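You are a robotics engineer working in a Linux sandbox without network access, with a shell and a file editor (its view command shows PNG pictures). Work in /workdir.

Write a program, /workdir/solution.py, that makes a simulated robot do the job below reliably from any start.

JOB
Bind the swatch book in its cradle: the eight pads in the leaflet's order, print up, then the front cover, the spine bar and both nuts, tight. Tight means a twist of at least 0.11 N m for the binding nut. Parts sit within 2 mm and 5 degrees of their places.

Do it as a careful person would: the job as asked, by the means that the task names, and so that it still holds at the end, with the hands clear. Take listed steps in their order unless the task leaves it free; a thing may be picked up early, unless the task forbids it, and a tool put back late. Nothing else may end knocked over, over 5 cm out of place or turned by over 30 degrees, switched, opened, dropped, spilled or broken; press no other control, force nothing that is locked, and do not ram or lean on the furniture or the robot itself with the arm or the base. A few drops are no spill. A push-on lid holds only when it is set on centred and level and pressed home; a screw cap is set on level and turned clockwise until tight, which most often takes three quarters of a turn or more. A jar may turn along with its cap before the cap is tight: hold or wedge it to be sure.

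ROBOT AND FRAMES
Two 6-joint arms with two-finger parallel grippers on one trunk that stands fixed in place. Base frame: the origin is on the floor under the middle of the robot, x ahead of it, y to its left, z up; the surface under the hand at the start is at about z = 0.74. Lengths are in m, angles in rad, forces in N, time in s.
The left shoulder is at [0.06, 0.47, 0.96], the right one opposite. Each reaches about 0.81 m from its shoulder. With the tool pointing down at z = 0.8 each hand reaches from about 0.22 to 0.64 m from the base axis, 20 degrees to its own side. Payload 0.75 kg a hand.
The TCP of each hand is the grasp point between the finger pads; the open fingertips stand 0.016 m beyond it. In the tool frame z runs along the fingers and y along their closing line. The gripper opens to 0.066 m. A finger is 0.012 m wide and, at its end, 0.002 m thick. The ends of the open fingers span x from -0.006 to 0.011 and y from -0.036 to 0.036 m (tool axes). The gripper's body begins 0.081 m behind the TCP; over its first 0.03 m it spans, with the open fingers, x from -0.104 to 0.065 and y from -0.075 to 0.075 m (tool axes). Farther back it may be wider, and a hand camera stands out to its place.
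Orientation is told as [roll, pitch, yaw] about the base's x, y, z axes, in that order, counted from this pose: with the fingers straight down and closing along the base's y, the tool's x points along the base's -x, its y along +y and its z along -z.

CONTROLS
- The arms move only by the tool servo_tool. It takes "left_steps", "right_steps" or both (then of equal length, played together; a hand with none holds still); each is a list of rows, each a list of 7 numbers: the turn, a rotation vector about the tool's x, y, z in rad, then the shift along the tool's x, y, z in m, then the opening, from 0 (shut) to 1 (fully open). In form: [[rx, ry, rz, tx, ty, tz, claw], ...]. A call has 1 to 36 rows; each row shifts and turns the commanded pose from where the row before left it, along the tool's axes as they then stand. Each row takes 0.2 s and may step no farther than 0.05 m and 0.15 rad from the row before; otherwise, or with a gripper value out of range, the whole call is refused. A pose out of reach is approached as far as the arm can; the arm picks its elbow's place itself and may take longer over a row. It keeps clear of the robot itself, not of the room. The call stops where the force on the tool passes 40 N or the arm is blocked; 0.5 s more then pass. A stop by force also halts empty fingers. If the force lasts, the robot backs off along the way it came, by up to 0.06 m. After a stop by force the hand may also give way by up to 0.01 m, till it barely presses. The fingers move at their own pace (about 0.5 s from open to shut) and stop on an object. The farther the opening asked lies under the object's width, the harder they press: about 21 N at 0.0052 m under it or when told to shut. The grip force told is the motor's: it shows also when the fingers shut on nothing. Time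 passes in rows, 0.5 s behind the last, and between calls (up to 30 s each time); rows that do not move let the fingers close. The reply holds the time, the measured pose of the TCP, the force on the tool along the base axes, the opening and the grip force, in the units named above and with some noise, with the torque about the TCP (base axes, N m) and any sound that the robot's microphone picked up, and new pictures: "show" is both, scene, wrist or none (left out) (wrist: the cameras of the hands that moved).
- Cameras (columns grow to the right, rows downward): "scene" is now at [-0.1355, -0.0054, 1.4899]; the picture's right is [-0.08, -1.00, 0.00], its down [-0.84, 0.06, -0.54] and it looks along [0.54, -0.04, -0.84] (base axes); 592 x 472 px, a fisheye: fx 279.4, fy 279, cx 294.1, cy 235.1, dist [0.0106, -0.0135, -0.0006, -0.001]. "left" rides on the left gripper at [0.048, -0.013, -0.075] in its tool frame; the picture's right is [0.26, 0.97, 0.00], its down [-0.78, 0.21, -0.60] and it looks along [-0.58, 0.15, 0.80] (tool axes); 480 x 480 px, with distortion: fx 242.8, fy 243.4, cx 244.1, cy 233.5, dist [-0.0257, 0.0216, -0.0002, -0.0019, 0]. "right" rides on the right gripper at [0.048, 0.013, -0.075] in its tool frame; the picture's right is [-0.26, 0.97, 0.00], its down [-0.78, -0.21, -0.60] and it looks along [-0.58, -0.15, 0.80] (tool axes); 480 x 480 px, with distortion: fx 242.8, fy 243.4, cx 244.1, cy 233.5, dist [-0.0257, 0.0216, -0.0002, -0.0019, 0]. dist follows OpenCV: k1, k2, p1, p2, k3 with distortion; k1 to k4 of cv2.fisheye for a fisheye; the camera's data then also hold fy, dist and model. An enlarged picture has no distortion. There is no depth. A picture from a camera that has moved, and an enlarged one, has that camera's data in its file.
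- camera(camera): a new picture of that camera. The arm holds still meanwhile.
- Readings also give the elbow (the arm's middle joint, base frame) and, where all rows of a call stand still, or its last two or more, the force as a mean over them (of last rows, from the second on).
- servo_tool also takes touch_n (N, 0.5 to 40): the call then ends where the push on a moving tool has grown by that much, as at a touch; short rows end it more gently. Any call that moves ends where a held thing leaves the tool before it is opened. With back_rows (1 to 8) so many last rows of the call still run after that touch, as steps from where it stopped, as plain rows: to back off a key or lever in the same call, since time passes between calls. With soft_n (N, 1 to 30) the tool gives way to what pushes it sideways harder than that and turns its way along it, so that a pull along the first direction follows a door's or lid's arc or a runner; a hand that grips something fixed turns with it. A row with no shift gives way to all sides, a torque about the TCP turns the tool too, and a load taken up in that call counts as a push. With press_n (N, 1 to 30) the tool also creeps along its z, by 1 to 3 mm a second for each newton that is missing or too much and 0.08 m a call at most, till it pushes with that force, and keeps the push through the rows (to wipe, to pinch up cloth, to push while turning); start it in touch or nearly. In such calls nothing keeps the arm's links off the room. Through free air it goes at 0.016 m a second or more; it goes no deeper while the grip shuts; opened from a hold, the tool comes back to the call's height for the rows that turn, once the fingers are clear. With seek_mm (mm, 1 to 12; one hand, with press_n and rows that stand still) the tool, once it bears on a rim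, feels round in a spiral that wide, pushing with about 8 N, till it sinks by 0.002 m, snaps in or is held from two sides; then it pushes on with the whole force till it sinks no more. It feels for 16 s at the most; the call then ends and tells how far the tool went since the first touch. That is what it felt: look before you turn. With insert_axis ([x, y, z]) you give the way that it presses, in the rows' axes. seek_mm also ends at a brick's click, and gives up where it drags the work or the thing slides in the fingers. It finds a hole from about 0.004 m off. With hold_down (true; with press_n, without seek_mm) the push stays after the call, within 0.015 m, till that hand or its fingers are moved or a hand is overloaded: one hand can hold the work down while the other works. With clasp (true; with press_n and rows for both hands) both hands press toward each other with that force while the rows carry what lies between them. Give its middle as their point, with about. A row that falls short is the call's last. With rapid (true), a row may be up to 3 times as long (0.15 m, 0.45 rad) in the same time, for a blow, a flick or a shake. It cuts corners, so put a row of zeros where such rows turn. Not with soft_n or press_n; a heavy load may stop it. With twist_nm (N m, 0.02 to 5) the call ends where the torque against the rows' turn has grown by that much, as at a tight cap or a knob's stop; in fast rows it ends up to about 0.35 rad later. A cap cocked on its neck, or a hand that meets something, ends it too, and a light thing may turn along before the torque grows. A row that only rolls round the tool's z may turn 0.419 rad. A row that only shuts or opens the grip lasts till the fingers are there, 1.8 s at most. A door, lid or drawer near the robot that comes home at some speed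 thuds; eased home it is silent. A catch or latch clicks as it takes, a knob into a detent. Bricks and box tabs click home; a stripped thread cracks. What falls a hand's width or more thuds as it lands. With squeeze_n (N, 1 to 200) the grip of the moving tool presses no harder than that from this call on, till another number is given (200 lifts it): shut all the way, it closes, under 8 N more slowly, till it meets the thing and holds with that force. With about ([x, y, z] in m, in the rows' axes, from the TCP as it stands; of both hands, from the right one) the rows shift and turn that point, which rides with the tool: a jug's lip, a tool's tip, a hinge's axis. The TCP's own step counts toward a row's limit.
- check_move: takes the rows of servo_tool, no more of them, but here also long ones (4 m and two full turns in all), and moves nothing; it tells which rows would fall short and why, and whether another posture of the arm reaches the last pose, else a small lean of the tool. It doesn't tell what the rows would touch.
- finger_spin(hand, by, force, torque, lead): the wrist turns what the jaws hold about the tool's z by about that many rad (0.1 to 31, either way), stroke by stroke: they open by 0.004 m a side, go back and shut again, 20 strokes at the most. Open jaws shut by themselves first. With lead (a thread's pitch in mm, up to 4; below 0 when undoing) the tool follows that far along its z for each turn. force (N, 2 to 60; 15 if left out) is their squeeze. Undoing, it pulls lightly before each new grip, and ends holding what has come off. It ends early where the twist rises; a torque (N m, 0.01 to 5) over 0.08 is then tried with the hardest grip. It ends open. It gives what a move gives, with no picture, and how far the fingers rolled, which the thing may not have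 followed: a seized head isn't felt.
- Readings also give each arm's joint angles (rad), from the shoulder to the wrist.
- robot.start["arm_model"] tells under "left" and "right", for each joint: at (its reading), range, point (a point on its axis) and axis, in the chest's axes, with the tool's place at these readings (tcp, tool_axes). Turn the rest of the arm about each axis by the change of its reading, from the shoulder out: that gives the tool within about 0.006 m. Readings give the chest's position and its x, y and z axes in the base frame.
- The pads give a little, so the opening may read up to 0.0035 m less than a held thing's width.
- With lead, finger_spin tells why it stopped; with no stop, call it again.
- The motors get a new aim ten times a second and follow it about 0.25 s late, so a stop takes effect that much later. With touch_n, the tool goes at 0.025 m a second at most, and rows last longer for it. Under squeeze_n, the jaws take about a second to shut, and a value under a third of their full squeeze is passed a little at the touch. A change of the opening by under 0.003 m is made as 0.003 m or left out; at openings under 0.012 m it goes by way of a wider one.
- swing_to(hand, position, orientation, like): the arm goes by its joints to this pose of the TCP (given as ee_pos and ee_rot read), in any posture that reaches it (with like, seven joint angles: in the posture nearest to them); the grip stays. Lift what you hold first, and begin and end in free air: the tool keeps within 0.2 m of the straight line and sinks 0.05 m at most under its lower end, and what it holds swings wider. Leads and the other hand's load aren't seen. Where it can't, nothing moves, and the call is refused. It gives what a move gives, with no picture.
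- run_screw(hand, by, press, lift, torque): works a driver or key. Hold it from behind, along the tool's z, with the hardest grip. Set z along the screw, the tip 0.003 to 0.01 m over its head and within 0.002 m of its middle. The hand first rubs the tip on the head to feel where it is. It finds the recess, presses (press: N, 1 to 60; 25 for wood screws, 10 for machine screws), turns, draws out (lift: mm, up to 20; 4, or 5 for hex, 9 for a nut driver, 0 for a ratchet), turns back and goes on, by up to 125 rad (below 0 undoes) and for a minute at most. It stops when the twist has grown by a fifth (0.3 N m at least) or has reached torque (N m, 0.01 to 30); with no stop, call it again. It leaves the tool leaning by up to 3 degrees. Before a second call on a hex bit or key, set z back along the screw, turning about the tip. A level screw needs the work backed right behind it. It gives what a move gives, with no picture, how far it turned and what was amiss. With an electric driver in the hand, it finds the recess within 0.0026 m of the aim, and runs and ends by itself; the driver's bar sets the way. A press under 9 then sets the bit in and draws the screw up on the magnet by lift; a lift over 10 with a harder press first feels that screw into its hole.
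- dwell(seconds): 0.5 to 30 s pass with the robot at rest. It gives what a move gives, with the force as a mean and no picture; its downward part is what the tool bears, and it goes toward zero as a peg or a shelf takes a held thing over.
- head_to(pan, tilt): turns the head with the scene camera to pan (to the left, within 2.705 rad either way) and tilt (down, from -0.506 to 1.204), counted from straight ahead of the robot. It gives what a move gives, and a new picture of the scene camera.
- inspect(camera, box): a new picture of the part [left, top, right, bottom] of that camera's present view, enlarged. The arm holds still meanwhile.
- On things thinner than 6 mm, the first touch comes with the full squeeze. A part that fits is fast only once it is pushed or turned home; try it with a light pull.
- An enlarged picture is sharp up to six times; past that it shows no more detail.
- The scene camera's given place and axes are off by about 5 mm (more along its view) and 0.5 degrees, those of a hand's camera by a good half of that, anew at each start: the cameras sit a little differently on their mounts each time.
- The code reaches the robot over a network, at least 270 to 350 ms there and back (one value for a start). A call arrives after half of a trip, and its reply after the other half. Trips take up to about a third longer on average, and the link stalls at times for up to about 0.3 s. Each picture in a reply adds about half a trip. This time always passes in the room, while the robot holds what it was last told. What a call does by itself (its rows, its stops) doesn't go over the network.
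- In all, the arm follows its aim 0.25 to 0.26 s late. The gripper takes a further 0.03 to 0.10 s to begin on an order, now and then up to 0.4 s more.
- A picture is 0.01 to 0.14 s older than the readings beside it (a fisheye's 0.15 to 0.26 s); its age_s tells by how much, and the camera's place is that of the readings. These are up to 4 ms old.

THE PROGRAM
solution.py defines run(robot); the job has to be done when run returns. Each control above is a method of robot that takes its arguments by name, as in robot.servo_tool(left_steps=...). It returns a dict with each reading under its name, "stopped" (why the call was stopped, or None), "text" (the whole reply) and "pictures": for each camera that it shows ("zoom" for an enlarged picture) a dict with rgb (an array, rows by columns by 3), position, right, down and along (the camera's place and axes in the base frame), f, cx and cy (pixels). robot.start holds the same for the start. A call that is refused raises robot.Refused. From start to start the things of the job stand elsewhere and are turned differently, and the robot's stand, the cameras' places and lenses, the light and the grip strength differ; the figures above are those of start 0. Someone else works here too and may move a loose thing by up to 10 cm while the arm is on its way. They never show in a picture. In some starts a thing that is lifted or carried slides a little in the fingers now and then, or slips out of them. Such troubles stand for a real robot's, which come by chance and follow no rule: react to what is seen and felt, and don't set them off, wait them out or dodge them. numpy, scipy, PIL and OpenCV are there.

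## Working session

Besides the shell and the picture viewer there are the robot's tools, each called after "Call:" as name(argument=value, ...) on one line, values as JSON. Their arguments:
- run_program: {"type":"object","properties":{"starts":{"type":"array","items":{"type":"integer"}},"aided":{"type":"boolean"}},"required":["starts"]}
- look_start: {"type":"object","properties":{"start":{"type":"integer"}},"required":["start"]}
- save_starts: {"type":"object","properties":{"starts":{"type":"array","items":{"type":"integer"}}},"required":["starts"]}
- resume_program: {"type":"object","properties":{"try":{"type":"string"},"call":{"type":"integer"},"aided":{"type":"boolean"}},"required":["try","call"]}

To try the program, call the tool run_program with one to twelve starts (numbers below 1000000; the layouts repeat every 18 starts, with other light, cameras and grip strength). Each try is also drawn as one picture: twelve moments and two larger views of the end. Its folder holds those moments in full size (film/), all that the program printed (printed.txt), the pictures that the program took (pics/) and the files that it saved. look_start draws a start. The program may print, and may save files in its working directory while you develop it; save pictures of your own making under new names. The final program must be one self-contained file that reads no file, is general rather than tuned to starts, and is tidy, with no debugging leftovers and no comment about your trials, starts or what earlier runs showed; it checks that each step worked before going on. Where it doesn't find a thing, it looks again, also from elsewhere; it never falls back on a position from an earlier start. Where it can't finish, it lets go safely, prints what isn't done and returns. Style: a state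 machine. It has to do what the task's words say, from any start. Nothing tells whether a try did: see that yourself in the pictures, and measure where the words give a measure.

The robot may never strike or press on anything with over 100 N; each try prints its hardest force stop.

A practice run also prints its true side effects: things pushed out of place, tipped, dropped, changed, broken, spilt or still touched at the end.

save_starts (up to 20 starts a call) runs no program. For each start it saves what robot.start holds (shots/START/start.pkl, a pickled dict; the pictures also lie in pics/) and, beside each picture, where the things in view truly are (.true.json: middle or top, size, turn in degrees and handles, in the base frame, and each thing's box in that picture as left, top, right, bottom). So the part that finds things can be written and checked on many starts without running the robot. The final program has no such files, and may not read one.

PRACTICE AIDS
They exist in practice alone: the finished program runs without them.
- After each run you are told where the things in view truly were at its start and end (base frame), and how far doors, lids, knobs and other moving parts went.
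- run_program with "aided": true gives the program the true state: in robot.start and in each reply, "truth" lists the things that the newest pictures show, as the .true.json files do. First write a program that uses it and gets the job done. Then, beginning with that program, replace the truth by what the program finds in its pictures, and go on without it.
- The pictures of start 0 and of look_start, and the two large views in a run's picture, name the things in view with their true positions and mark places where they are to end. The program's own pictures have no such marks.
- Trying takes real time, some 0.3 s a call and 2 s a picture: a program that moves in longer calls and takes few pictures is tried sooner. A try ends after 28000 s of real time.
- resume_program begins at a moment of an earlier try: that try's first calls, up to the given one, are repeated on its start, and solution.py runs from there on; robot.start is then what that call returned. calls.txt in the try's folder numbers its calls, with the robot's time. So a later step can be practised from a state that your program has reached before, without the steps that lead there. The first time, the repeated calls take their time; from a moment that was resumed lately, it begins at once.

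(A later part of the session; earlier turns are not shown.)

```bash
cd /workdir; for s in 76 79 81 85 88 86; do echo == $s; grep -E "touch|TRIAL|TROUBLE|STOPPED|SOUND|nut plan" runs/044_start$s/log.txt | cut -c1-130; done; echo; for s in 73 77 80 82 83 86 89; do echo == $s $(grep -E "touch|TRIAL" runs/044_start$s/log.txt | awk '{ if ($2=="touch") printf "T%s ",$3; else printf "%s ", $4}'); done
```

```text
== 76
 164 TROUBLE the yellow has left its place in the fingers
 205 TROUBLE the yellow has left its place in the fingers
 236 TROUBLE the yellow has left its place in the fingers
 266 TROUBLE the yellow has left its place in the fingers
 306 TROUBLE the yellow has left its place in the fingers
 345 TROUBLE the yellow has left its place in the fingers
== 79
 116 STOPPED servo_tool stopped in row 6 (left hand): the held thing left the tool; the commanded pose is now the measured one
 116 TROUBLE the left arm met something
 335 STOPPED servo_tool stopped in row 6 (right hand): the held thing left the tool; the commanded pose is now the measured one
 335 TROUBLE the right arm met something
 424 nut plan 1.086 right True [42. 70. 50.]
 443 touch -0.9423
 457 TRIAL right -0.3535 [-0.41 -0.66  0.35] 1.271
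 481 TRIAL right 0.4213 [-0.01  0.03 -3.38] 0.8058
 497 TROUBLE the right arm met something
 501 STOPPED servo_tool stopped in row 6 (right hand): the force on the tool passed its limit at 40 N (the readings are from after
 501 TROUBLE the right arm met something
 518 nut plan 1.045 right True [42. 70. 50.]
 539 touch -9.212
 541 TROUBLE the book isn't as high as it should be
 561 nut plan 1.048 right True [42. 70. 50.]
 582 touch -10.1
 584 TROUBLE the book isn't as high as it should be
 598 nut plan 0.9668 right True [42. 70. 50.]
 619 touch -9.939
 621 TROUBLE the book isn't as high as it should be
 642 nut plan 0.9677 right True [42. 70. 50.]
 663 touch -10.1
 665 TROUBLE the book isn't as high as it should be
== 81
 186 STOPPED servo_tool stopped in row 10 (left hand): the held thing left the tool; the commanded pose is now the measured one
 186 TROUBLE the left arm met something
 203 TROUBLE not found: orange
 216 TROUBLE not found: orange
 229 TROUBLE not found: orange
 242 TROUBLE not found: orange
 255 TROUBLE not found: orange
== 85
 340 TROUBLE the white doesn't lie on the book
 356 TROUBLE not found: white
 369 TROUBLE not found: white
 382 TROUBLE not found: white
 395 TROUBLE not found: white
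 408 TROUBLE not found: white
== 88
 177 STOPPED servo_tool stopped in row 8 (left hand): the held thing left the tool; the commanded pose is now the measured one
 177 TROUBLE the left arm met something
 194 TROUBLE not found: yellow
 207 TROUBLE not found: yellow
 220 TROUBLE not found: yellow
 233 TROUBLE not found: yellow
 246 TROUBLE not found: yellow
== 86
 153 TROUBLE the yellow has left its place in the fingers
 383 nut plan 0.9887 right True [42. 70. 55.]
 410 touch -0.4004
 427 TRIAL right 3.195 [ 0.11  0.25 -3.17] 1.826
 659 nut plan 0.0004083 right True [33. 70. 70.]
 688 touch -1.469
 702 TRIAL right 3.501 [-1.27 -0.68 -3.4 ] 1.839

== 73 T-1.379 3.67 T-1.788 3.884
== 77 T-1.539 0.2864 2.672 T-1.795 -0.3691 3.553
== 80 T-1.936 3.306 T-0.6377 3.253
== 82 T-2.655 3.213 T0.4995 -0.03544 3.631
== 83 T-1.298 -1.113 2.865 T-3.554 3.234
== 86 T-0.4004 3.195 T-1.469 3.501
== 89 T-0.8618 2.802 T0.959 3.357
```

```bash
cd /workdir; python3 - <<'E'
import glob,re
for d in sorted(glob.glob('runs/044_*')):
    cur=None
    for l in open(d+'/log.txt'):
        if 'stroke plan' in l:
            if cur: print('   ',' '.join(cur))
            print(d[-2:],l.strip()); cur=[]
        m=re.search(r'excess (\S+) (\S+)',l)
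        if m: cur.append('%d'%round(float(m.group(1))*100))
    if cur: print('   ',' '.join(cur))
E
```

```text
73 396 stroke plan left 0.0274 [ 33. -46. -94.]
    5 3 4 7 5 7 2 6 4 2 2 3 4 3 3 1 1 0 6 2 -1 4 1 3 4 1 1 1 -1 2 2 4 -2 4 4 1 3 1 7 3 2 -2 1 7 4 2 5 21 18 24
73 669 stroke plan right 5.626 [40. 38. -2.]
    9 4 2 5 4 1 4 2 1 1 2 6 3 1 2 5 4 3 4 2 4 1 1 1 6 3 2 1 3 2 3 0 2 4 1 4 3 2 4 2 4 4 2 -1 5 5 4 -2 10 16 22 28
73 910 stroke plan left 0.01463 [ 33. -46. -94.]
    25 27
77 446 stroke plan left 8.296 [ 46. -44. -84.]
    7 3 5 1 0 2 8 3 3 3 2 -1 2 2 1 2 2 2 4 1 2 3 10 -1 2 4 5 4 2 3 5 0 3 3 7 -2 0 8 0 1 3 3 1 -1 4 5 1 7 -1 3 7 20 30 17
77 767 stroke plan right 6.32 [40. 32. -8.]
    6 10 5 8 7 6 3 3 4 6 4 0 6 3 2 4 3 2 2 -1 2 2 5 -1 1 5 0 3 0 1 5 0 3 1 1 4 0 2 5 -1 7 2 2 2 0 3 0 3 5 6 8 21 29
77 1008 stroke plan left 8.466 [ 46. -44. -84.]
    30 37
80 402 stroke plan left 2.182 [ 40. -48. -96.]
    11 3 8 7 3 5 7 6 3 3 2 2 1 6 -2 5 1 2 7 0 1 2 -1 1 2 0 2 2 5 3 5 0 3 9 0 4 3 1 3 2 3 -1 6 5 1 2 7 23 42
80 668 stroke plan right 1.826 [33. 98. 50.]
    2 6 5 -1 3 2 2 4 1 4 -1 0 3 2 4 3 1 5 2 0 3 0 2 0 4 5 2 3 1 2 3 1 2 3 4 6 1 3 4 1 2 0 1 4 3 4 0 18 32 31
80 896 stroke plan left 2.159 [ 40. -48. -96.]
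    34 30
82 493 stroke plan left 0.07046 [ 33. -48. -96.]
    4 7 3 7 2 3 3 1 4 2 4 2 3 -3 3 2 2 5 3 3 1 -1 1 3 4 -1 5 2 4 8 0 3 5 3 0 1 7 1 4 2 6 -1 0 5 4 0 4 14 41 33
82 791 stroke plan right 5.18 [40. 90. 50.]
    4 1 6 3 10 5 3 4 3 4 2 2 1 1 7 3 2 -1 4 2 -2 6 4 3 0 0 2 3 3 2 1 2 5 2 1 3 2 1 3 0 1 2 1 0 3 1 3 1 1 1 24 19 34
82 1035 stroke plan left 0.09986 [ 33. -48. -96.]
    38 27
83 536 stroke plan right 23.92 [54. 36. 10.]
    5 8 5 6 8 5 0 4 10 2 3 9 3 5 4 3 3 1 2 5 6 4 4 1 1 0 5 9 9 -1 8 1 1 3 3 3 4 5 0 6 3 4 4 4 2 5 -1 1 6 3 3 1 -2 3 1 1 1 3 0 4 8 2 4 4 3 5 2 8 4 2 6 1 1 8 5 3 9 4 -2 3 4 2 0 3 -1 7 3 4 3 2 7 5 2 -1 6 12 22 17 15
83 1004 stroke plan right 8.592 [46. 80. 40.]
    5 1 9 3 2 -1 6 0 0 5 1 2 4 6 6 1 -1 1 9 2 7 0 3 1 2 4 5 4 1 4 6 -1 4 3 3 2 3 6 6 1 2 4 2 4 5 7 1 3 12 29 38
83 1236 stroke plan right 23.64 [54. 36. 10.]
    17 21 10 11 14 17
86 430 stroke plan left 2.45 [ 40. -48. -96.]
    5 4 5 6 2 4 3 5 -1 1 -1 3 4 1 4 9 3 6 2 4 0 1 1 4 3 4 1 5 2 0 3 8 0 5 0 6 4 2 2 1 9 1 3 2 3 1 2 19 27 18
86 705 stroke plan right 1.284 [33. 96. 48.]
    3 4 7 3 -1 1 4 2 4 0 2 4 1 2 0 3 2 5 5 2 4 1 1 2 1 2 1 1 2 1 4 4 3 3 2 3 0 -3 -1 2 -1 0 1 2 2 1 2 23 24
86 929 stroke plan left 2.572 [ 40. -48. -96.]
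    22 26
89 430 stroke plan left 2.257 [ 40.  10. -38.]
    0 0 6 7 2 1 -1 1 3 1 6 1 5 2 1 4 1 3 1 5 9 2 2 2 -3 1 3 2 2 4 -1 0 3 4 6 2 3 0 7 4 0 1 3 4 2 3 6 10 28 23
89 708 stroke plan right 1.722 [33. 96. 48.]
    8 8 5 5 3 3 3 2 2 3 2 0 5 2 1 2 2 5 4 1 3 1 2 2 1 3 1 3 2 3 4 -1 3 3 3 3 3 0 3 3 3 0 1 2 1 3 4 8 21 18 21
89 940 stroke plan left 2.241 [ 40.  10. -38.]
    29 28
```

```bash
cd /workdir; ls; wc -l src/*.py; cat build.sh strip.sh res.sh ed.py
```

```text
an10.py
an11.py
an12.py
an13.py
an14.py
an15.py
an16.py
an17.py
an18.py
an19.py
an2.py
an20.py
an3.py
an4.py
an5.py
an6.py
an7.py
an8.py
an9.py
build.sh
crop.py
dev.py
devhooks.py
e1.py
e10.py
e11.py
e12.py
e13.py
e14.py
e15.py
e16.py
e17.py
e18.py
e19.py
e2.py
e20.py
e21.py
e3.py
e4.py
e5.py
e6.py
e7.py
e8.py
e9.py
ed.py
final.py
kin0.py
lib0.py
m0.py
m1.py
m2.py
m3.py
mont.py
pics
plot.py
res.sh
runs
shots
solution.py
src
src_v1
src_v2
src_v3
src_v4
start0
strip.sh
t1.py
t10.py
t11.py
t12.py
t13.py
t14.py
t15.py
t2.py
t3.py
t4.py
t5.py
t6.py
t7.py
t8.py
t9.py
tmp
vis0.py
  153 src/a_geom.py
  307 src/b_arm.py
   64 src/c_view.py
  231 src/d_fit.py
  278 src/e_find.py
  158 src/f_grasp.py
  570 src/g_job.py
 1761 total
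cat src/*.py devhooks.py $1 > solution.py
cat src/*.py | grep -v '#DEV$' > final.py
printf '\n\ndef run(robot):\n    Binder(robot).run()\n' >> final.py
# usage: sh res.sh run call
(cat src/*.py devhooks.py; echo "RESUME=('$1',$2)"; cat ${3:-m1.py}) > solution.py
D, F, G, B, E, C, A = 'src/d_fit.py', 'src/f_grasp.py', 'src/g_job.py', 'src/b_arm.py', 'src/e_find.py', 'src/c_view.py', 'src/a_geom.py'
def sub(path, a, b):
    s = open(path).read()
    assert s.count(a) == 1, (path, a, s.count(a))
    open(path, 'w').write(s.replace(a, b))
def span(path, a, b, new):
    s = open(path).read()
    i = s.index(a); j = s.index(b, i) if b else len(s)
    open(path, 'w').write(s[:i] + new + s[j:])
```

```bash
cd /workdir; cat src/a_geom.py src/b_arm.py
```

```text
"""Binds the swatch book: eight pads, the front cover, the spine bar and two nuts."""
import cv2
import numpy as np
from scipy.optimize import least_squares, linear_sum_assignment

# ---------------------------------------------------------------- geometry

EX, EY, EZ = np.eye(3)
TOOL_DOWN = np.diag([-1.0, 1.0, -1.0])


def unit(v):
    return v / (np.linalg.norm(v, axis=-1, keepdims=True) + 1e-12)


def rot(w):
    return cv2.Rodrigues(np.asarray(w, float))[0]


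def rotvec(R):
    v = 0.5 * np.array([R[2, 1] - R[1, 2], R[0, 2] - R[2, 0], R[1, 0] - R[0, 1]])
    s, c = np.linalg.norm(v), 0.5 * (np.trace(R) - 1)
    if c < -0.99:
        return cv2.Rodrigues(np.ascontiguousarray(R))[0].ravel()
    return v * (np.arctan2(s, c) / s if s > 1e-9 else 1.0)


def frame(R=None, p=(0, 0, 0)):
    M = np.eye(4)
    if R is not None:
        M[:3, :3] = R
    M[:3, 3] = p
    return M


def shift(*p):
    return frame(None, p if len(p) == 3 else p[0])


def inverse(M):
    return frame(M[:3, :3].T, -M[:3, :3].T @ M[:3, 3])


def apply(M, X):
    return np.asarray(X, float) @ M[:3, :3].T + M[:3, 3]


def small(x):
    """The motion of a shift x[:3] and a turn x[3:]."""
    return frame(rot(x[3:]), x[:3])


def gap(A, B):
    """The motion that leads from A to B, in the axes of A."""
    D = inverse(A) @ B
    return np.r_[D[:3, 3], rotvec(D[:3, :3])]


def flat(x, y, z, yaw):
    return frame(rot(yaw * EZ), (x, y, z))


def yaw_of(M):
    return np.arctan2(M[1, 0], M[0, 0])


def between(A, B, share):
    """The pose that lies a share of the straight way from A to B."""
    return frame(A[:3, :3] @ rot(share * rotvec(A[:3, :3].T @ B[:3, :3])), A[:3, 3] + share * (B - A)[:3, 3])


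def levelled(M):
    return flat(*M[:3, 3], yaw_of(M))


def tilt_of(M):
    return np.arccos(np.clip(M[2, 2], -1, 1))


def wrap(a):
    return (a + np.pi) % (2 * np.pi) - np.pi


def angles_of(R):
    A = R @ TOOL_DOWN
    return [float(np.arctan2(A[2, 1], A[2, 2])), float(-np.arcsin(A[2, 0])), float(np.arctan2(A[1, 0], A[0, 0]))]


def from_angles(a):
    return rot(a[2] * EZ) @ rot(a[1] * EY) @ rot(a[0] * EX) @ TOOL_DOWN


def leaning(azimuth, lean, side=0.0):
    """Tool axes with the fingers leaning toward an azimuth, the camera on top, the closing line tipped by side."""
    ahead = np.array([np.cos(azimuth), np.sin(azimuth), 0.0])
    z = np.sin(lean) * ahead - np.cos(lean) * EZ
    x = np.cos(lean) * ahead + np.sin(lean) * EZ
    return rot(side * ahead) @ np.column_stack([x, np.cross(z, x), z])


class Chain:
    """Kinematics of one arm. Joint angles are signed so that both arms follow the same formulas."""

    MOVING = [0, 1, 3, 4, 5, 6]

    def __init__(self, start, hand):
        model = start["arm_model"][hand]
        point = np.array(model["point"]) + np.round(start["chest position"], 3)
        mirror = np.sign(model["axis"][0][2])
        self.sign = np.array([mirror, 1, 1, mirror, 1, mirror])
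        self.range = np.sort(np.array(model["range"])[self.MOVING] * self.sign[:, None], axis=1)
        self.shoulder = point[1]
        upper = point[3] - point[1]
        self.upper = np.linalg.norm(upper)
        self.crook = np.arctan2(upper @ np.cross(model["axis"][1], EZ), upper[2]) - model["at"][1]
        self.fore = np.linalg.norm(point[5] - point[3])
        self.hand = np.linalg.norm(np.array(model["tcp"]) - model["point"][5])

    def joints(self, readings):
        return np.array(readings)[self.MOVING] * self.sign

    def readings(self, q):
        return [float(a) for a in np.insert(q * self.sign, 2, 0.0)]

    def links(self, q):
        """The tool's pose, and a point and the direction of each joint's axis."""
        turn = rot(q[0] * EZ)
        elbow = self.shoulder + self.upper * turn @ [np.sin(q[1] + self.crook), 0, np.cos(q[1] + self.crook)]
        fore = turn @ rot((q[1] + q[2]) * EY)
        wrist = elbow + self.fore * fore[:, 2]
        rolled = fore @ rot(q[3] * EZ)
        R = rolled @ rot(q[4] * EY) @ rot(q[5] * EZ)
        points = np.array([self.shoulder, self.shoulder, elbow, wrist, wrist, wrist])
        axes = np.array([EZ, turn[:, 1], turn[:, 1], fore[:, 2], rolled[:, 1], R[:, 2]])
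        return frame(R, wrist + self.hand * R[:, 2]), points, axes

    def pose(self, q):
        return self.links(q)[0]

    def jacobian(self, q):
        M, points, axes = self.links(q)
        return np.vstack([np.cross(axes, M[:3, 3] - points).T, axes.T])

    def solve(self, M):
        """Joint angles for a pose, elbow up; for one out of reach, those of the nearly straight arm."""
        w = M[:3, 3] - self.hand * M[:3, 2] - self.shoulder
        c = np.clip((w @ w - self.upper ** 2 - self.fore ** 2) / (2 * self.upper * self.fore), -0.9, 0.995)
        bend = np.arccos(c)
        lift = np.arctan2(np.hypot(w[0], w[1]), w[2]) - np.arctan2(self.fore * np.sin(bend), self.upper + self.fore * c)
        waist = np.arctan2(w[1], w[0])
        W = (rot(waist * EZ) @ rot((lift + bend) * EY)).T @ M[:3, :3]
        return np.array([waist, lift - self.crook, bend + self.crook, np.arctan2(W[1, 2], W[0, 2]),
                         np.arccos(np.clip(W[2, 2], -1, 1)), np.arctan2(W[2, 1], -W[2, 0])])


# ---------------------------------------------------------------- arms

class Trouble(Exception):
    """A step did not work out."""


class Arm:
    """One arm: its readings, the play of its joints, and the map from readings to where the tool truly is."""

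    JOINT_NOISE = np.array([1.0, 3.5, 4.0, 2.0, 3.0, 3.0]) * 1e-3
    # offsets of the six joints, then shift and turn of the shoulder, then of the tool
    ERROR_SPREAD = np.repeat([0.03, 0.008, 0.01, 0.0015, 0.005], [6, 3, 3, 3, 3])
    FULL_WIDTH = 0.066
    GIVE = 0.0013  # how much lower the tool reads than it is while it bears on something

    def __init__(self, robot, hand):
        self.robot, self.hand = robot, hand
        self.chain = Chain(robot.start, hand)
        self.inward = -np.sign(self.chain.shoulder[1])
        self.claw = self.told_claw = 1.0
        self.parked, self.mounted, self.held = False, False, None
        self.sag = np.array([0, 0.02, 0.008, 0, 0, 0.0])
        self.play = np.array([1.5, 11, 6, 2, 2, 2]) * 1e-3
        self.doubt = np.array([np.diag([(2 * n) ** 2, (0.3 * p) ** 2]) for n, p in zip(self.JOINT_NOISE, self.play)])
        self.errors = np.zeros(len(self.ERROR_SPREAD))
        self.sightings = []
        self.read(robot.start)
        self.command = self.chain.pose(self.q)
        self.mount = inverse(self.chain.pose(self.q)) @ View(robot.start["pictures"][hand]).pose

    def read(self, reply):
        h = self.hand
        q = self.chain.joints(reply[h + "_joint angles"])
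        M = self.chain.pose(q)
        miss = np.r_[np.array(reply[h + "_ee_pos"]) - M[:3, 3], rotvec(from_angles(reply[h + "_ee_rot"]) @ M[:3, :3].T)]
        weight = np.repeat([1 / 0.08, 1 / 1.2], 3)
        J = self.chain.jacobian(q) * weight[:, None]
        self.q = q + np.linalg.solve(J.T @ J + np.eye(6) / 0.55 ** 2, J.T @ (miss * weight))
        self.width, self.force, self.moment = reply[h + "_width"], np.array(reply[h + "_contact_force"]), np.array(reply[h + "_moment"])
        if hasattr(self, "command"): record(self)  #DEV

    # -- where the tool truly is

    def place(self, q, errors=None):
        """The tool's pose on the table for joint readings q."""
        e = self.errors if errors is None else errors
        base = shift(self.chain.shoulder)
        return base @ small(e[6:12]) @ inverse(base) @ self.chain.pose(q + e[:6]) @ small(e[12:])

    def refit(self):
        """Fits the arm's errors to the camera poses that pictures of the table have given."""
        floor = np.diag(np.repeat([0.0006, 0.003], 3) ** 2)
        weights = [np.linalg.cholesky(np.linalg.inv(np.linalg.inv(known) + floor)).T for _, _, known in self.sightings]

        def misses(e):
            return np.concatenate([e / self.ERROR_SPREAD] + [
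                w @ gap(camera, self.place(q, e) @ self.mount) for (q, camera, _), w in zip(self.sightings, weights)])

        self.errors = least_squares(misses, self.errors, loss="soft_l1", f_scale=2, x_scale=0.01).x

    @property
    def tool(self):
        return self.place(self.q)

    def joints_for(self, M, within=2e-5):
        q = self.chain.solve(M)
        wish = M
        for _ in range(6):
            miss = inverse(self.place(q)) @ M
            if np.abs(miss - np.eye(4)).max() < within:
                break
            wish = wish @ miss
            q = self.chain.solve(wish)
        return q

    def margin(self, q):
        """How far the joints stay from their limits and the elbow from straight, in rad. The wrist's rolls need more."""
        low, high = self.chain.range.T
        rolls = (high - np.abs(q))[[3, 5]].min() * np.sin(q[4]) - 0.02
        return min((q - low).min(), (high - q).min() + 0.02, 0.25 * (q[2] - self.chain.crook - 0.2), 0.3 * (q[4] - 0.12), rolls)

    def look(self):
        view = View(self.robot.camera(camera=self.hand)["pictures"][self.hand])
        view.pose = self.tool @ self.mount
        Fingers(self.width).hide(view, inverse(self.mount))
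        return view

    def measure_mount(self):
        """Finds the camera's place on the gripper from the fingers' outline at two openings."""
        views = []
        for claw in (0.3, 1.0):
            self.fingers(claw)
            views.append((View(self.robot.camera(camera=self.hand)["pictures"][self.hand]), Fingers(self.width)))
        for guess in (shift(x, y, 0) for x in (0, 0.005, -0.005) for y in (0, 0.005, -0.005)):
            fit = Fit([(view, shape, lambda x: inverse(self.mount) @ guess @ small(x)) for view, shape in views],
                      np.repeat([0.004, 0.005], 3), 16)
            if min(fit.support(0), fit.support(1)) > 0.75:
                self.mount = inverse(guess @ small(fit.x)) @ self.mount
                return True
        return False

    # -- moving

    @property
    def aim(self):
        return self.chain.solve(self.command)

    def within(self, q):
        low, high = self.chain.range.T
        return np.clip(q, np.maximum(low + 0.002, [-9, -9, self.chain.crook + 0.08, -9, -9, -9]), high - 0.002)

    def row(self, M):
        """The row that takes the command to a pose, as far as the joints go. The robot keeps four decimals of it."""
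        aim = self.aim
        move = np.round(gap(self.command, self.chain.pose(self.within(aim + wrap(self.chain.solve(M) - aim)))), 4)
        self.command = self.command @ small(move)
        return [*move[3:].tolist(), *move[:3].tolist(), float(self.claw)]

    def play_rows(self, rows, **options):
        """Sends rows, after one for the fingers if their opening is new; gives why the arm stopped, or None."""
        if self.claw != self.told_claw:
            rows = [[0, 0, 0, 0, 0, 0, float(self.claw)]] + rows
        self.told_claw, self.parked = self.claw, False
        for k in range(0, len(rows), 36):
            try:
                reply = self.robot.servo_tool(**{self.hand + "_steps": rows[k:k + 36]}, **options)
            except self.robot.Refused:
                for row in reversed(rows[k:]):
                    self.command = self.command @ inverse(small(row[3:6] + row[:3]))
                raise
            self.read(reply)
            if reply["stopped"]:
                self.command = self.chain.pose(self.q)
                return reply["stopped"]
        lag = gap(self.command, self.chain.pose(self.q))
        if np.linalg.norm(lag[:3]) > 0.05 or np.linalg.norm(lag[3:]) > 0.15:
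            self.restart()
            return "it doesn't follow"
        return None

    def restart(self):
        """Gives the arm a command that is known, right where it is."""
        aim = self.within(self.q - self.sag)
        self.command = self.chain.pose(aim)
        self.read(self.robot.swing_to(hand=self.hand, position=self.command[:3, 3].tolist(), orientation=angles_of(self.command[:3, :3]),
                                      like=self.chain.readings(aim)))

    def rows(self, aims, step):
        """Rows that take the command through these joint positions, at most a step at a time."""
        aims, rows = [self.within(aim) for aim in aims], []
        for last, aim in zip([self.aim] + aims, aims):
            count, longest = 1 + int(np.abs(aim - last).max() / (4 * step)), 1.0
            while longest > step:
                poses = [self.chain.pose(q) for q in np.linspace(last, aim, count + 1)]
                moves = np.array([gap(A, B) for A, B in zip(poses, poses[1:])])
                longest = max(np.linalg.norm(moves[:, :3], axis=1).max(), np.linalg.norm(moves[:, 3:], axis=1).max() / 3.5)
                count = max(count + 1, int(count * longest / step))
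            rows += [self.row(M) for M in poses[1:]]
        return rows

    def learn(self, way):
        """Refines each joint's sag and play from where it came to rest after moving one way."""
        for j in np.flatnonzero(way):
            H = np.array([1.0, -way[j]])
            P = self.doubt[j] + np.diag([(0.7 * self.JOINT_NOISE[j]) ** 2, 0])
            gain = P @ H / (H @ P @ H + (0.7 * self.JOINT_NOISE[j]) ** 2)
            change = gain * (self.q[j] - self.aim[j] - H @ [self.sag[j], self.play[j]])
            self.sag[j] += change[0]
            self.play[j] = np.clip(self.play[j] + change[1], 0, 0.02)
            self.doubt[j] = P - np.outer(gain, H @ P)

    def follow(self, path, step=0.03, free=True, **options):
        """Goes through joint positions in one move; one through free air also tells about the joints."""
        aims, last = [], self.q
        for q in path:
            way = np.where(np.abs(q - last) > 0.003, np.sign(q - last), 0)
            aims += [last - self.sag + way * self.play, q - self.sag + way * self.play][len(aims) > 0:]
            last = q
        stopped = self.play_rows(self.rows(aims, step), **options)
        if free and not stopped:
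            self.learn(way)
        return stopped

    def line(self, start, goal, spacing=0.025):
        whole = gap(start, goal)
        count = int(1 + np.linalg.norm(whole[:3]) / spacing + np.linalg.norm(whole[3:]) / (8 * spacing))
        return [self.joints_for(between(start, goal, k / count)) for k in range(1, count + 1)]

    def glide(self, goal, step=0.012, free=True):
        """Moves the tool along a straight line."""
        if self.follow(self.line(self.tool, goal), step, free):
            raise Trouble(f"the {self.hand} arm met something")

    def travel(self, goal, height=0.885):
        """Rises to a safe height, crosses over and comes down on the goal."""
        start = self.tool
        up, over = (shift(0, 0, max(0.0, height - M[2, 3])) @ M for M in (start, goal))
        path = self.line(start, up) if start[2, 3] < height - 0.005 else []
        path += self.line(up, over, 0.08) + (self.line(over, goal) if goal[2, 3] < height else [])
        if self.follow(path):
            raise Trouble(f"the {self.hand} arm met something")

    def park(self):
        if not self.parked:
            self.travel(frame(leaning(0.94 * self.inward, 0.5), [0.36, -0.45 * self.inward, 0.98]))
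            self.parked = True

    def shifts(self, steps, turn=np.zeros(3)):
        """Rows that shift the tool by these steps along the table's axes, and turn it in the first of them."""
        inverse_jacobian = np.linalg.inv(self.chain.jacobian(self.q))
        here = self.tool[:3, 3]
        gain = np.column_stack([self.place(self.q + 1e-5 * dq)[:3, 3] - here for dq in inverse_jacobian.T[:3]]) / 1e-5
        M = frame(rot(turn) @ self.command[:3, :3], self.command[:3, 3])
        return [self.row(shift(np.linalg.solve(gain, way)) @ M) for way in np.cumsum(steps, axis=0)]

    def miss(self, goal, point):
        """The shift and the turn by which a frame that rides with the tool falls short of a goal."""
        now = self.tool @ point
        return np.r_[goal[:3, 3] - now[:3, 3], rotvec(goal[:3, :3] @ now[:3, :3].T)]

    def come_again(self, change, turn):
        """Rises and comes down by the same way each time, so that friction acts alike, with a shift and a turn."""
        aside = 0.001 * unit(np.cross(EZ, self.tool[:3, 3] - self.chain.shoulder))
        steps = [0.01 * EZ] * 2 + [0.004 * EZ + 2 * aside + change / 2] * 2 + [-2.5 * aside] * 2 + [0 * EZ, aside] + [-0.004 * EZ] * 7
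        if self.play_rows(self.shifts(steps[:2]) + self.shifts(steps[2:], turn)):
            raise Trouble(f"the {self.hand} arm met something")

    def hover(self, goal, point, slack, tries=14):
        """Brings a frame that rides with the tool down on a goal, within a slack: sideways, in height, tilt and turn.

        Each arrival scatters, so later misses are made up for only in part."""
        for k in range(tries):
            miss = self.miss(goal, point)
            turn = np.clip(miss[3:], -0.08, 0.08) * (np.abs(miss[3:]) > 0.7 * np.array(slack)[[2, 2, 3]]).any()
            sure = np.clip(miss[:3], -0.0015, 0.0015) * (1 - max(0.3, 1 / max(k, 1)))
            self.come_again(np.clip(miss[:3] - sure, -0.03, 0.03) - np.cross(turn, (self.tool @ point - self.tool)[:3, 3]), turn)
            miss = self.miss(goal, point)
            note("  hover", miss * 1e3)  #DEV
            if (np.abs([np.hypot(*miss[:2]), miss[2], np.hypot(*miss[3:5]), miss[5]]) <= np.multiply(slack, 1 + 0.05 * k)).all():
                return True
        return False

    def sink(self, point, height, step=0.008, over=None):
        """Lowers a frame that rides with the tool to a height, keeping it over a spot; False if something holds it up."""
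        lead, now = 0.0, (self.tool @ point)[:3, 3]
        while now[2] > height + 0.0007:
            down = np.clip(0.7 * (now[2] - height), 0.0012, step)
            back = np.zeros(3)
            if over is not None:
                outward = unit((now - self.chain.shoulder) * [1, 1, 0])
                back = 0.4 * np.clip(outward @ (over - now), -0.002, 0.002) * outward
            count = int(np.ceil(down / 0.006))
            stopped = self.play_rows(self.shifts([(back - down * EZ) / count] * count))
            before, now = now, (self.tool @ point)[:3, 3]
            lead = max(0.0, lead + down - (before - now)[2])
            note("  sink", now * 1e3, lead * 1e3)  #DEV
            if stopped:
                return False
            if lead > 0.005:
                self.rise(lead)
                return False
        return True

    def dip_line(self, point):
        """The way of a frame that rides with the tool, and of the joints, per unit that the shoulder alone lowers it."""
        turn = 1e-4 * np.eye(6)[1]
        way = ((self.place(self.q + turn) - self.tool) @ point)[:3, 3]
        return way / -way[2], turn / -way[2]

    def nod(self, point, down):
        """Lowers the command of a frame that rides with the tool by the shoulder alone; gives the frame's height.

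        Friction holds the other joints meanwhile, so that what the tool bears on isn't shoved aside."""
        if self.play_rows(self.rows([self.aim + down * self.dip_line(point)[1]], 0.006)):
            raise Trouble(f"the {self.hand} arm met something")
        return (self.tool @ point)[2, 3]

    def dip(self, point, height, push=0.008):
        """Nods down toward a height, till the command leads by a push, and eases off again; gives the height reached."""
        lead, now = 0.0, (self.tool @ point)[2, 3]
        while now > height + 0.0007 and lead < push - 0.0005:
            down = min(0.004, max(0.0015, now - height), push - lead)
            before, now = now, self.nod(point, down)
            lead = max(0.0, lead + down - (before - now))
            note("  dip", (self.tool @ point)[:3, 3] * 1e3, lead * 1e3, self.force)  #DEV
        if lead > 0.002:
            self.nod(point, -lead)
        return now

    def lift(self, point, height):
        """Nods back up to a height."""
        if not any(self.nod(point, -0.004) > height for _ in range(20)):
            raise Trouble(f"the {self.hand} arm doesn't come free")

    def rise(self, height):
        count = int(np.ceil(height / 0.006))
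        if self.play_rows(self.shifts([height / count * EZ] * count)):
            raise Trouble(f"the {self.hand} arm met something")

    def fingers(self, claw, rows=3, **options):
        self.claw = claw
        self.play_rows([[0, 0, 0, 0, 0, 0, float(claw)]] * rows, **options)

    def claw_for(self, shape, gap):
        return min(1.0, (shape.width + 2 * gap) / self.FULL_WIDTH)
```

```bash
cd /workdir; cat src/c_view.py src/d_fit.py
```

```text
# ---------------------------------------------------------------- pictures

class View:
    """A picture with its camera."""

    def __init__(self, picture):
        self.rgb = np.ascontiguousarray(picture["rgb"])
        self.image = cv2.GaussianBlur(self.rgb.astype(np.float32), (0, 0), 0.7)
        u, _, v = np.linalg.svd(np.column_stack([picture["right"], picture["down"], picture["along"]]))
        self.pose = frame(u @ v, picture["position"])
        self.focal = np.array([picture["f"], picture.get("fy", picture["f"])])
        self.centre = np.array([picture["cx"], picture["cy"]])
        self.dist, self.fisheye = picture.get("dist"), picture.get("model") == "fisheye"
        self.hidden = np.zeros(self.rgb.shape[:2], np.uint8)

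    def pixels(self, X):
        """Where points given in the camera's axes appear."""
        x = X[..., :2] / np.maximum(X[..., 2:], 1e-4)
        if self.dist is not None:
            r2, k = (x ** 2).sum(-1, keepdims=True), self.dist
            if self.fisheye:
                r = np.sqrt(r2) + 1e-12
                t = np.arctan(r)
                x = x * t * np.polyval([k[3], k[2], k[1], k[0], 1], t * t) / r
            else:
                a, b = x[..., :1], x[..., 1:]
                x = x * (1 + r2 * (k[0] + r2 * k[1])) + np.concatenate(
                    [2 * k[2] * a * b + k[3] * (r2 + 2 * a * a), k[2] * (r2 + 2 * b * b) + 2 * k[3] * a * b], -1)
        return x * self.focal + self.centre

    def project(self, X):
        return self.pixels(apply(inverse(self.pose), X))

    def rays(self, uv):
        """Directions on the table's axes in which pixels look."""
        uv = np.asarray(uv, float)
        X = np.concatenate([(uv - self.centre) / self.focal, np.ones_like(uv[..., :1])], -1)
        for _ in range(0 if self.dist is None else 8):
            X[..., :2] += (uv - self.pixels(X)) / self.focal
        return unit(X) @ self.pose[:3, :3].T

    def ground(self, uv, z):
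        d = self.rays(uv)
        return self.pose[:3, 3] + d * (z - self.pose[2, 3]) / d[..., 2:]

    def colours(self, uv):
        grid = uv.reshape(-1, uv.shape[-2] if uv.ndim > 1 else 1, 2).astype(np.float32)
        out = cv2.remap(self.image, grid[..., 0], grid[..., 1], cv2.INTER_LINEAR, borderMode=cv2.BORDER_REPLICATE)
        return out.reshape(*uv.shape[:-1], 3)

    def cover(self, X, border):
        """Marks the hull of points, given in the camera's axes, as hiding what lies behind."""
        flatly = X[:, :2] / np.maximum(X[:, 2:], 0.004) * self.focal + self.centre
        near = np.abs(flatly - self.centre).max(1, keepdims=True) < 1.2 * self.centre.max()
        hull = cv2.convexHull(np.round(np.where(near, self.pixels(X), flatly)).astype(np.int32))
        cv2.fillConvexPoly(self.hidden, hull, 1)
        cv2.polylines(self.hidden, [hull], True, 1, 2 * border - 1)

    def shows(self, uv, border=3):
        size = np.array(self.rgb.shape[1::-1])
        i = np.clip(uv, 0, size - 1).astype(int)
        return ((uv > border) & (uv < size - 1 - border)).all(-1) & (self.hidden[i[..., 1], i[..., 0]] == 0)


# ---------------------------------------------------------------- shapes, and fitting their edges to pictures
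# A part's origin is the middle of its top face; x runs along it, y toward its holes, z up.

POST_X, POST_Y, POST_RADIUS, TIP_RADIUS, POST_HEIGHT = 0.05, 0.016, 0.0025, 0.0015, 0.054
RIM, LOWER, HOLE, POST, TIP = range(5)


def ring(centre, radius, count, inward=False):
    a = np.arange(count) * 2 * np.pi / count
    out = np.column_stack([np.cos(a), np.sin(a), 0 * a])
    return centre + radius * out, np.cross(EZ, out), -out if inward else out


def line(a, b, out, step):
    count = max(2, int(np.linalg.norm(np.subtract(b, a)) / step) + 1)
    return np.linspace(a, b, count), np.tile(unit(np.subtract(b, a)), (count, 1)), np.tile(out, (count, 1))


def joined(pieces):
    """Points, directions along the edge, directions away from the face, and kinds."""
    return [np.concatenate([p[0][k] for p in pieces]) for k in range(3)] + [
        np.concatenate([np.full(len(p[0][0]), p[1]) for p in pieces])]


class Plate:
    def __init__(self, length, width, thickness, hole_y, hole_radius=0.0033, dull=True, grips=(0.03, 0.04, 0.05, 0.058, 0.066)):
        self.length, self.width, self.thickness, self.grips = length, width, thickness, grips
        self.hole_y, self.hole_radius, self.dull = hole_y, hole_radius, dull
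        self.holes = np.array([[-POST_X, hole_y, 0], [POST_X, hole_y, 0]])
        x, y = np.meshgrid(np.linspace(-0.46, 0.46, 12) * length, np.array([-0.4, -0.15, 0.15, 0.4]) * width)
        self.face = np.column_stack([x.ravel(), y.ravel(), 0 * x.ravel()])
        self.hull = np.array([[x * length, y * width, z] for x in np.linspace(-0.5, 0.5, 7) for y in (-0.5, 0.5) for z in (0, -thickness)])

    def sides(self):
        a, b = self.length / 2, self.width / 2
        for s in (1, -1):
            yield line([0.002 - a, s * b, 0], [a - 0.002, s * b, 0], s * EY, 0.004)
            yield line([s * a, 0.002 - b, 0], [s * a, b - 0.002, 0], s * EX, 0.0025)

    def edges(self, eye):
        pieces = [(ring(h, self.hole_radius, 14, True), HOLE) for h in self.holes]
        for P, T, out in self.sides():
            pieces.append(((P, T, out), RIM))
            if unit(eye - P.mean(0)) @ out[0] > 0.15:
                pieces.append(((P - self.thickness * EZ, T, out - 2 * EZ), LOWER))
        return joined(pieces)


class Posts:
    """The posts in the back cover's axes, from a height up."""

    dull, face = False, np.zeros((1, 3))

    def __init__(self, low, places=(-POST_X, POST_X)):
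        self.low, self.feet = low, np.array([[x, POST_Y, 0] for x in places])

    def pieces(self, eye):
        for foot in self.feet:
            yield ring(foot + POST_HEIGHT * EZ, TIP_RADIUS, 10), TIP
            if np.linalg.norm((eye - foot)[:2]) > 0.25 * eye[2]:
                for out in np.outer((1, -1), unit(np.cross(EZ, eye - foot))):
                    side = foot + POST_RADIUS * out
                    yield line(side + (self.low + 0.003) * EZ, side + (POST_HEIGHT - 0.002) * EZ, out, 0.002), POST

    def edges(self, eye):
        return joined(list(self.pieces(eye)))


class Back(Plate):
    """The back cover with its two posts. The cradle's brackets hide its corners."""

    def edges(self, eye):
        pieces = [(line([-0.058, s * self.width / 2, 0], [0.058, s * self.width / 2, 0], s * EY, 0.004), RIM) for s in (1, -1)]
        for s in (1, -1):
            if unit(eye - s * self.length / 2 * EX) @ (s * EX) < 0:
                pieces.append((line([s * self.length / 2, -0.02, 0], [s * self.length / 2, 0.02, 0], s * EX, 0.003), RIM))
        return joined(pieces + [piece for piece in Posts(0.0).pieces(eye) if piece[1] == POST])


class BarredCover(Plate):
    """The front cover with the spine bar over its holes."""

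    def __init__(self):
        super().__init__(COVER.length, COVER.width, COVER.thickness, POST_Y)
        self.holes, self.face = [], self.face[self.face[:, 1] < 0]


class Nut:
    radius, width, bore, thickness, dull = 0.0103, 0.02, 0.0027, 0.012, False
    face, underside = ring(np.zeros(3), 0.0065, 16)[0], shift(0, 0, -thickness)
    hull = np.vstack([ring(np.zeros(3), radius, 12)[0], ring(-thickness * EZ, radius, 12)[0]])

    def edges(self, eye):
        P, T, out = ring(np.zeros(3), self.radius, 36)
        front = np.einsum("ij,ij->i", unit(eye - P), out) > 0.12
        return joined([((P, T, out), RIM), (ring(np.zeros(3), self.bore, 16, True), HOLE),
                       ((P[front] - self.thickness * EZ, T[front], out[front] - 2 * EZ), LOWER)])


PAD, COVER = Plate(0.15, 0.052, 0.005, POST_Y), Plate(0.15, 0.052, 0.003, POST_Y)
BAR = Plate(0.14, 0.016, 0.003, 0.0, 0.003, dull=False, grips=(0.018, 0.052, 0.062))
BACK, NUT, RAIL = Back(0.15, 0.052, 0.003, POST_Y), Nut(), Plate(0.1, 0.032, 0.005, 0.0, grips=(0.01, 0.03))


def face_colour(view, shape, M):
    """The colour of a part's top face; M leads from the part's axes to the camera's."""
    uv = view.pixels(apply(M, shape.face))
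    seen = view.shows(uv)
    return np.median(view.colours(uv)[seen], axis=0) if seen.sum() >= 4 else None


class EdgeSearch:
    """The colour steps that lie near a shape's expected edges in one picture."""

    def __init__(self, view, shape, place, x, reach):
        M = place(x)
        P, T, out, kind = shape.edges(inverse(M)[:3, 3])
        X = apply(M, P)
        uv = view.pixels(X)
        seen = view.shows(uv) & (X[:, 2] > 0.02)
        P, T, out, uv, self.kind = P[seen], T[seen], out[seen], uv[seen], kind[seen]
        self.share, self.empty = seen.mean(), seen.sum() < 6
        if self.empty:
            return
        along = unit(view.pixels(apply(M, P + 1e-4 * T)) - uv)
        normal = along[:, ::-1] * [1, -1]
        normal *= np.where(np.sum(normal * (view.pixels(apply(M, P + 1e-4 * out)) - uv), 1) < 0, -1, 1)[:, None]
        self.slope = np.stack([np.sum(normal * (view.pixels(apply(place(x + 1e-5 * e), P)) - uv), 1) / 1e-5
                               for e in np.eye(len(x))], 1)
        k = np.arange(-reach - 3, reach + 1.01, 0.5)
        track = uv[:, None] + k[:, None] * normal[:, None]
        aside = along[:, None] * np.where(np.isin(self.kind, (HOLE, TIP)), 0.4, 1.5)[:, None, None]
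        colours = (view.colours(track) + view.colours(track + aside) + view.colours(track - aside)) / 3
        step = np.linalg.norm(colours[:, 2:] - colours[:, :-2], axis=-1)
        a, b, c = step[:, 4:-2], step[:, 5:-1], step[:, 6:]
        self.offset = k[6:-2] + 0.25 * np.clip((a - c) / np.minimum(a - 2 * b + c, -1e-6), -1, 1)
        level = 1.5 + 0.02 * np.linalg.norm(colours[:, 6:-2], axis=-1)
        self.strength = (b >= a) * (b > c) * b ** 2 / (b ** 2 + level ** 2) * view.shows(track[:, 6:-2], 2)
        self.strength *= np.minimum(1, 0.25 + 2 * b / (step.max(1, keepdims=True) + 1e-6))
        face = face_colour(view, shape, M)
        if shape.dull and face is not None:
            inner = colours[:, 1:-7] + 12
            tint = np.linalg.norm(unit(inner) - unit(face + 12), axis=-1) / 0.1
            shade = np.log(np.linalg.norm(inner, axis=-1) / np.linalg.norm(face + 12)) / 0.35
            like = 0.1 + 0.9 * np.exp(-0.5 * (tint ** 2 + shade ** 2))
            self.strength *= np.where(np.isin(self.kind, (RIM, HOLE))[:, None], like, 0.6)

    def pull(self, dx, blur):
        """For each edge point, how far off the likeliest step lies, and how much it counts."""
        off = self.offset - (self.slope @ dx)[:, None]
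        w = self.strength * np.exp(-0.5 * (off / blur) ** 2)
        total = w.sum(1)
        return (w * off).sum(1) / (total + 1e-9), total / (total + 0.2)


class Fit:
    """Finds the numbers x that lay shapes' edges on the edges in pictures.

    Each sight is (view, shape, place); place(x) leads from the shape's axes to the camera's.
    spread tells how far from zero x is expected, reach how many pixels away the edges may be."""

    PIXEL_NOISE = 1.0

    def __init__(self, sights, spread, reach):
        prior = np.diag(1 / np.square(spread))
        self.x, self.information = np.zeros(len(spread)), prior
        for far in [r for r in (reach, reach / 2) if r > 4] + [4, 3]:
            searches = [EdgeSearch(*sight, self.x, far) for sight in sights]
            usable = [s for s in searches if not s.empty]
            dx = np.zeros_like(self.x)
            for blur in np.geomspace(0.5 * far if far > 3 else 0.8, max(0.55, 0.12 * far), 8):
                H, g = prior.copy(), -prior @ (self.x + dx)
                for s in usable:
                    off, weight = s.pull(dx, blur)
                    weighted = s.slope.T * weight / max(self.PIXEL_NOISE, blur) ** 2
                    H += weighted @ s.slope
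                    g += weighted @ off
                dx += np.linalg.solve(H, g)
            self.x, self.information = self.x + dx, H
        self.searches, self.rest = searches, dx

    def support(self, index=0, kinds=(RIM, HOLE)):
        """The share of a sight's edge points of these kinds that have a clear step within a pixel."""
        s = self.searches[index]
        chosen = np.isin(s.kind, kinds)
        if s.empty or chosen.sum() < 4:
            return 0.0
        near = np.abs(s.offset - (s.slope @ self.rest)[:, None]) < 1.0
        return float(((s.strength * near).max(1) > 0.3)[chosen].mean())


FREE, ON_TABLE = np.ones(6), np.array([1, 1, 1e-3, 1e-3, 1e-3, 1])


def fit_part(views, shape, M, spread, reach):
    """Refines a part's pose M in pictures whose cameras are known; spread is along and about the part's axes."""
    fit = Fit([(v, shape, lambda x, eye=inverse(v.pose): eye @ M @ small(x)) for v in views], spread, reach)
    return M @ small(fit.x), fit


class Fingers:
    """The outline of both fingers' ends in the tool's axes. Points are those of the finger on +y with the jaws shut."""

    TOP, TOE = np.array([0.0095, 0.0002, 0.0161]), np.array([-0.0005, 0.0, 0.0153])
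    BACK, HEEL = np.array([0.0155, 0.0201, -0.02]), np.array([-0.0208, 0.0056, -0.04])
    BULK = np.array([[0.017, 0.024, -0.025], [0.030, 0.014, -0.045], [0.030, 0.034, -0.045], [0.02, 0.012, -0.06],
                     [-0.034, 0.006, -0.062], [-0.034, 0.03, -0.075], [0.01, 0.04, -0.075], [-0.02, 0.04, -0.045]])
    dull, face = False, np.zeros((1, 3))

    def __init__(self, width):
        self.width = width

    def corners(self, points, side):
        return (np.array(points) + self.width / 2 * EY) * [1, side, 1]

    def edges(self, eye):
        pieces = []
        for side in (1, -1):
            top, toe, back, heel = self.corners([self.TOP, self.TOE, self.BACK, self.HEEL], side)
            for a, b, begin, end, out, step in ((top, back, 0.06, 0.6, EX, 0.0016), (top, toe, 0.15, 0.85, 0.3 * EZ - side * EY, 0.0012),
                                                (toe, heel, 0.04, 0.9, -side * EY, 0.0026)):
                pieces.append((line(a + begin * (b - a), a + end * (b - a), out, step), RIM))
        return joined(pieces)

    def hide(self, view, M):
        """Marks in a hand's picture what the fingers cover; M leads from the tool's axes to the camera's."""
        for side in (1, -1):
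            for points in ([self.TOP, self.TOE, self.BACK, self.HEEL, self.BULK[0], self.BULK[-1]], [self.HEEL, *self.BULK]):
                view.cover(apply(M, self.corners(points, side)), 3)
```

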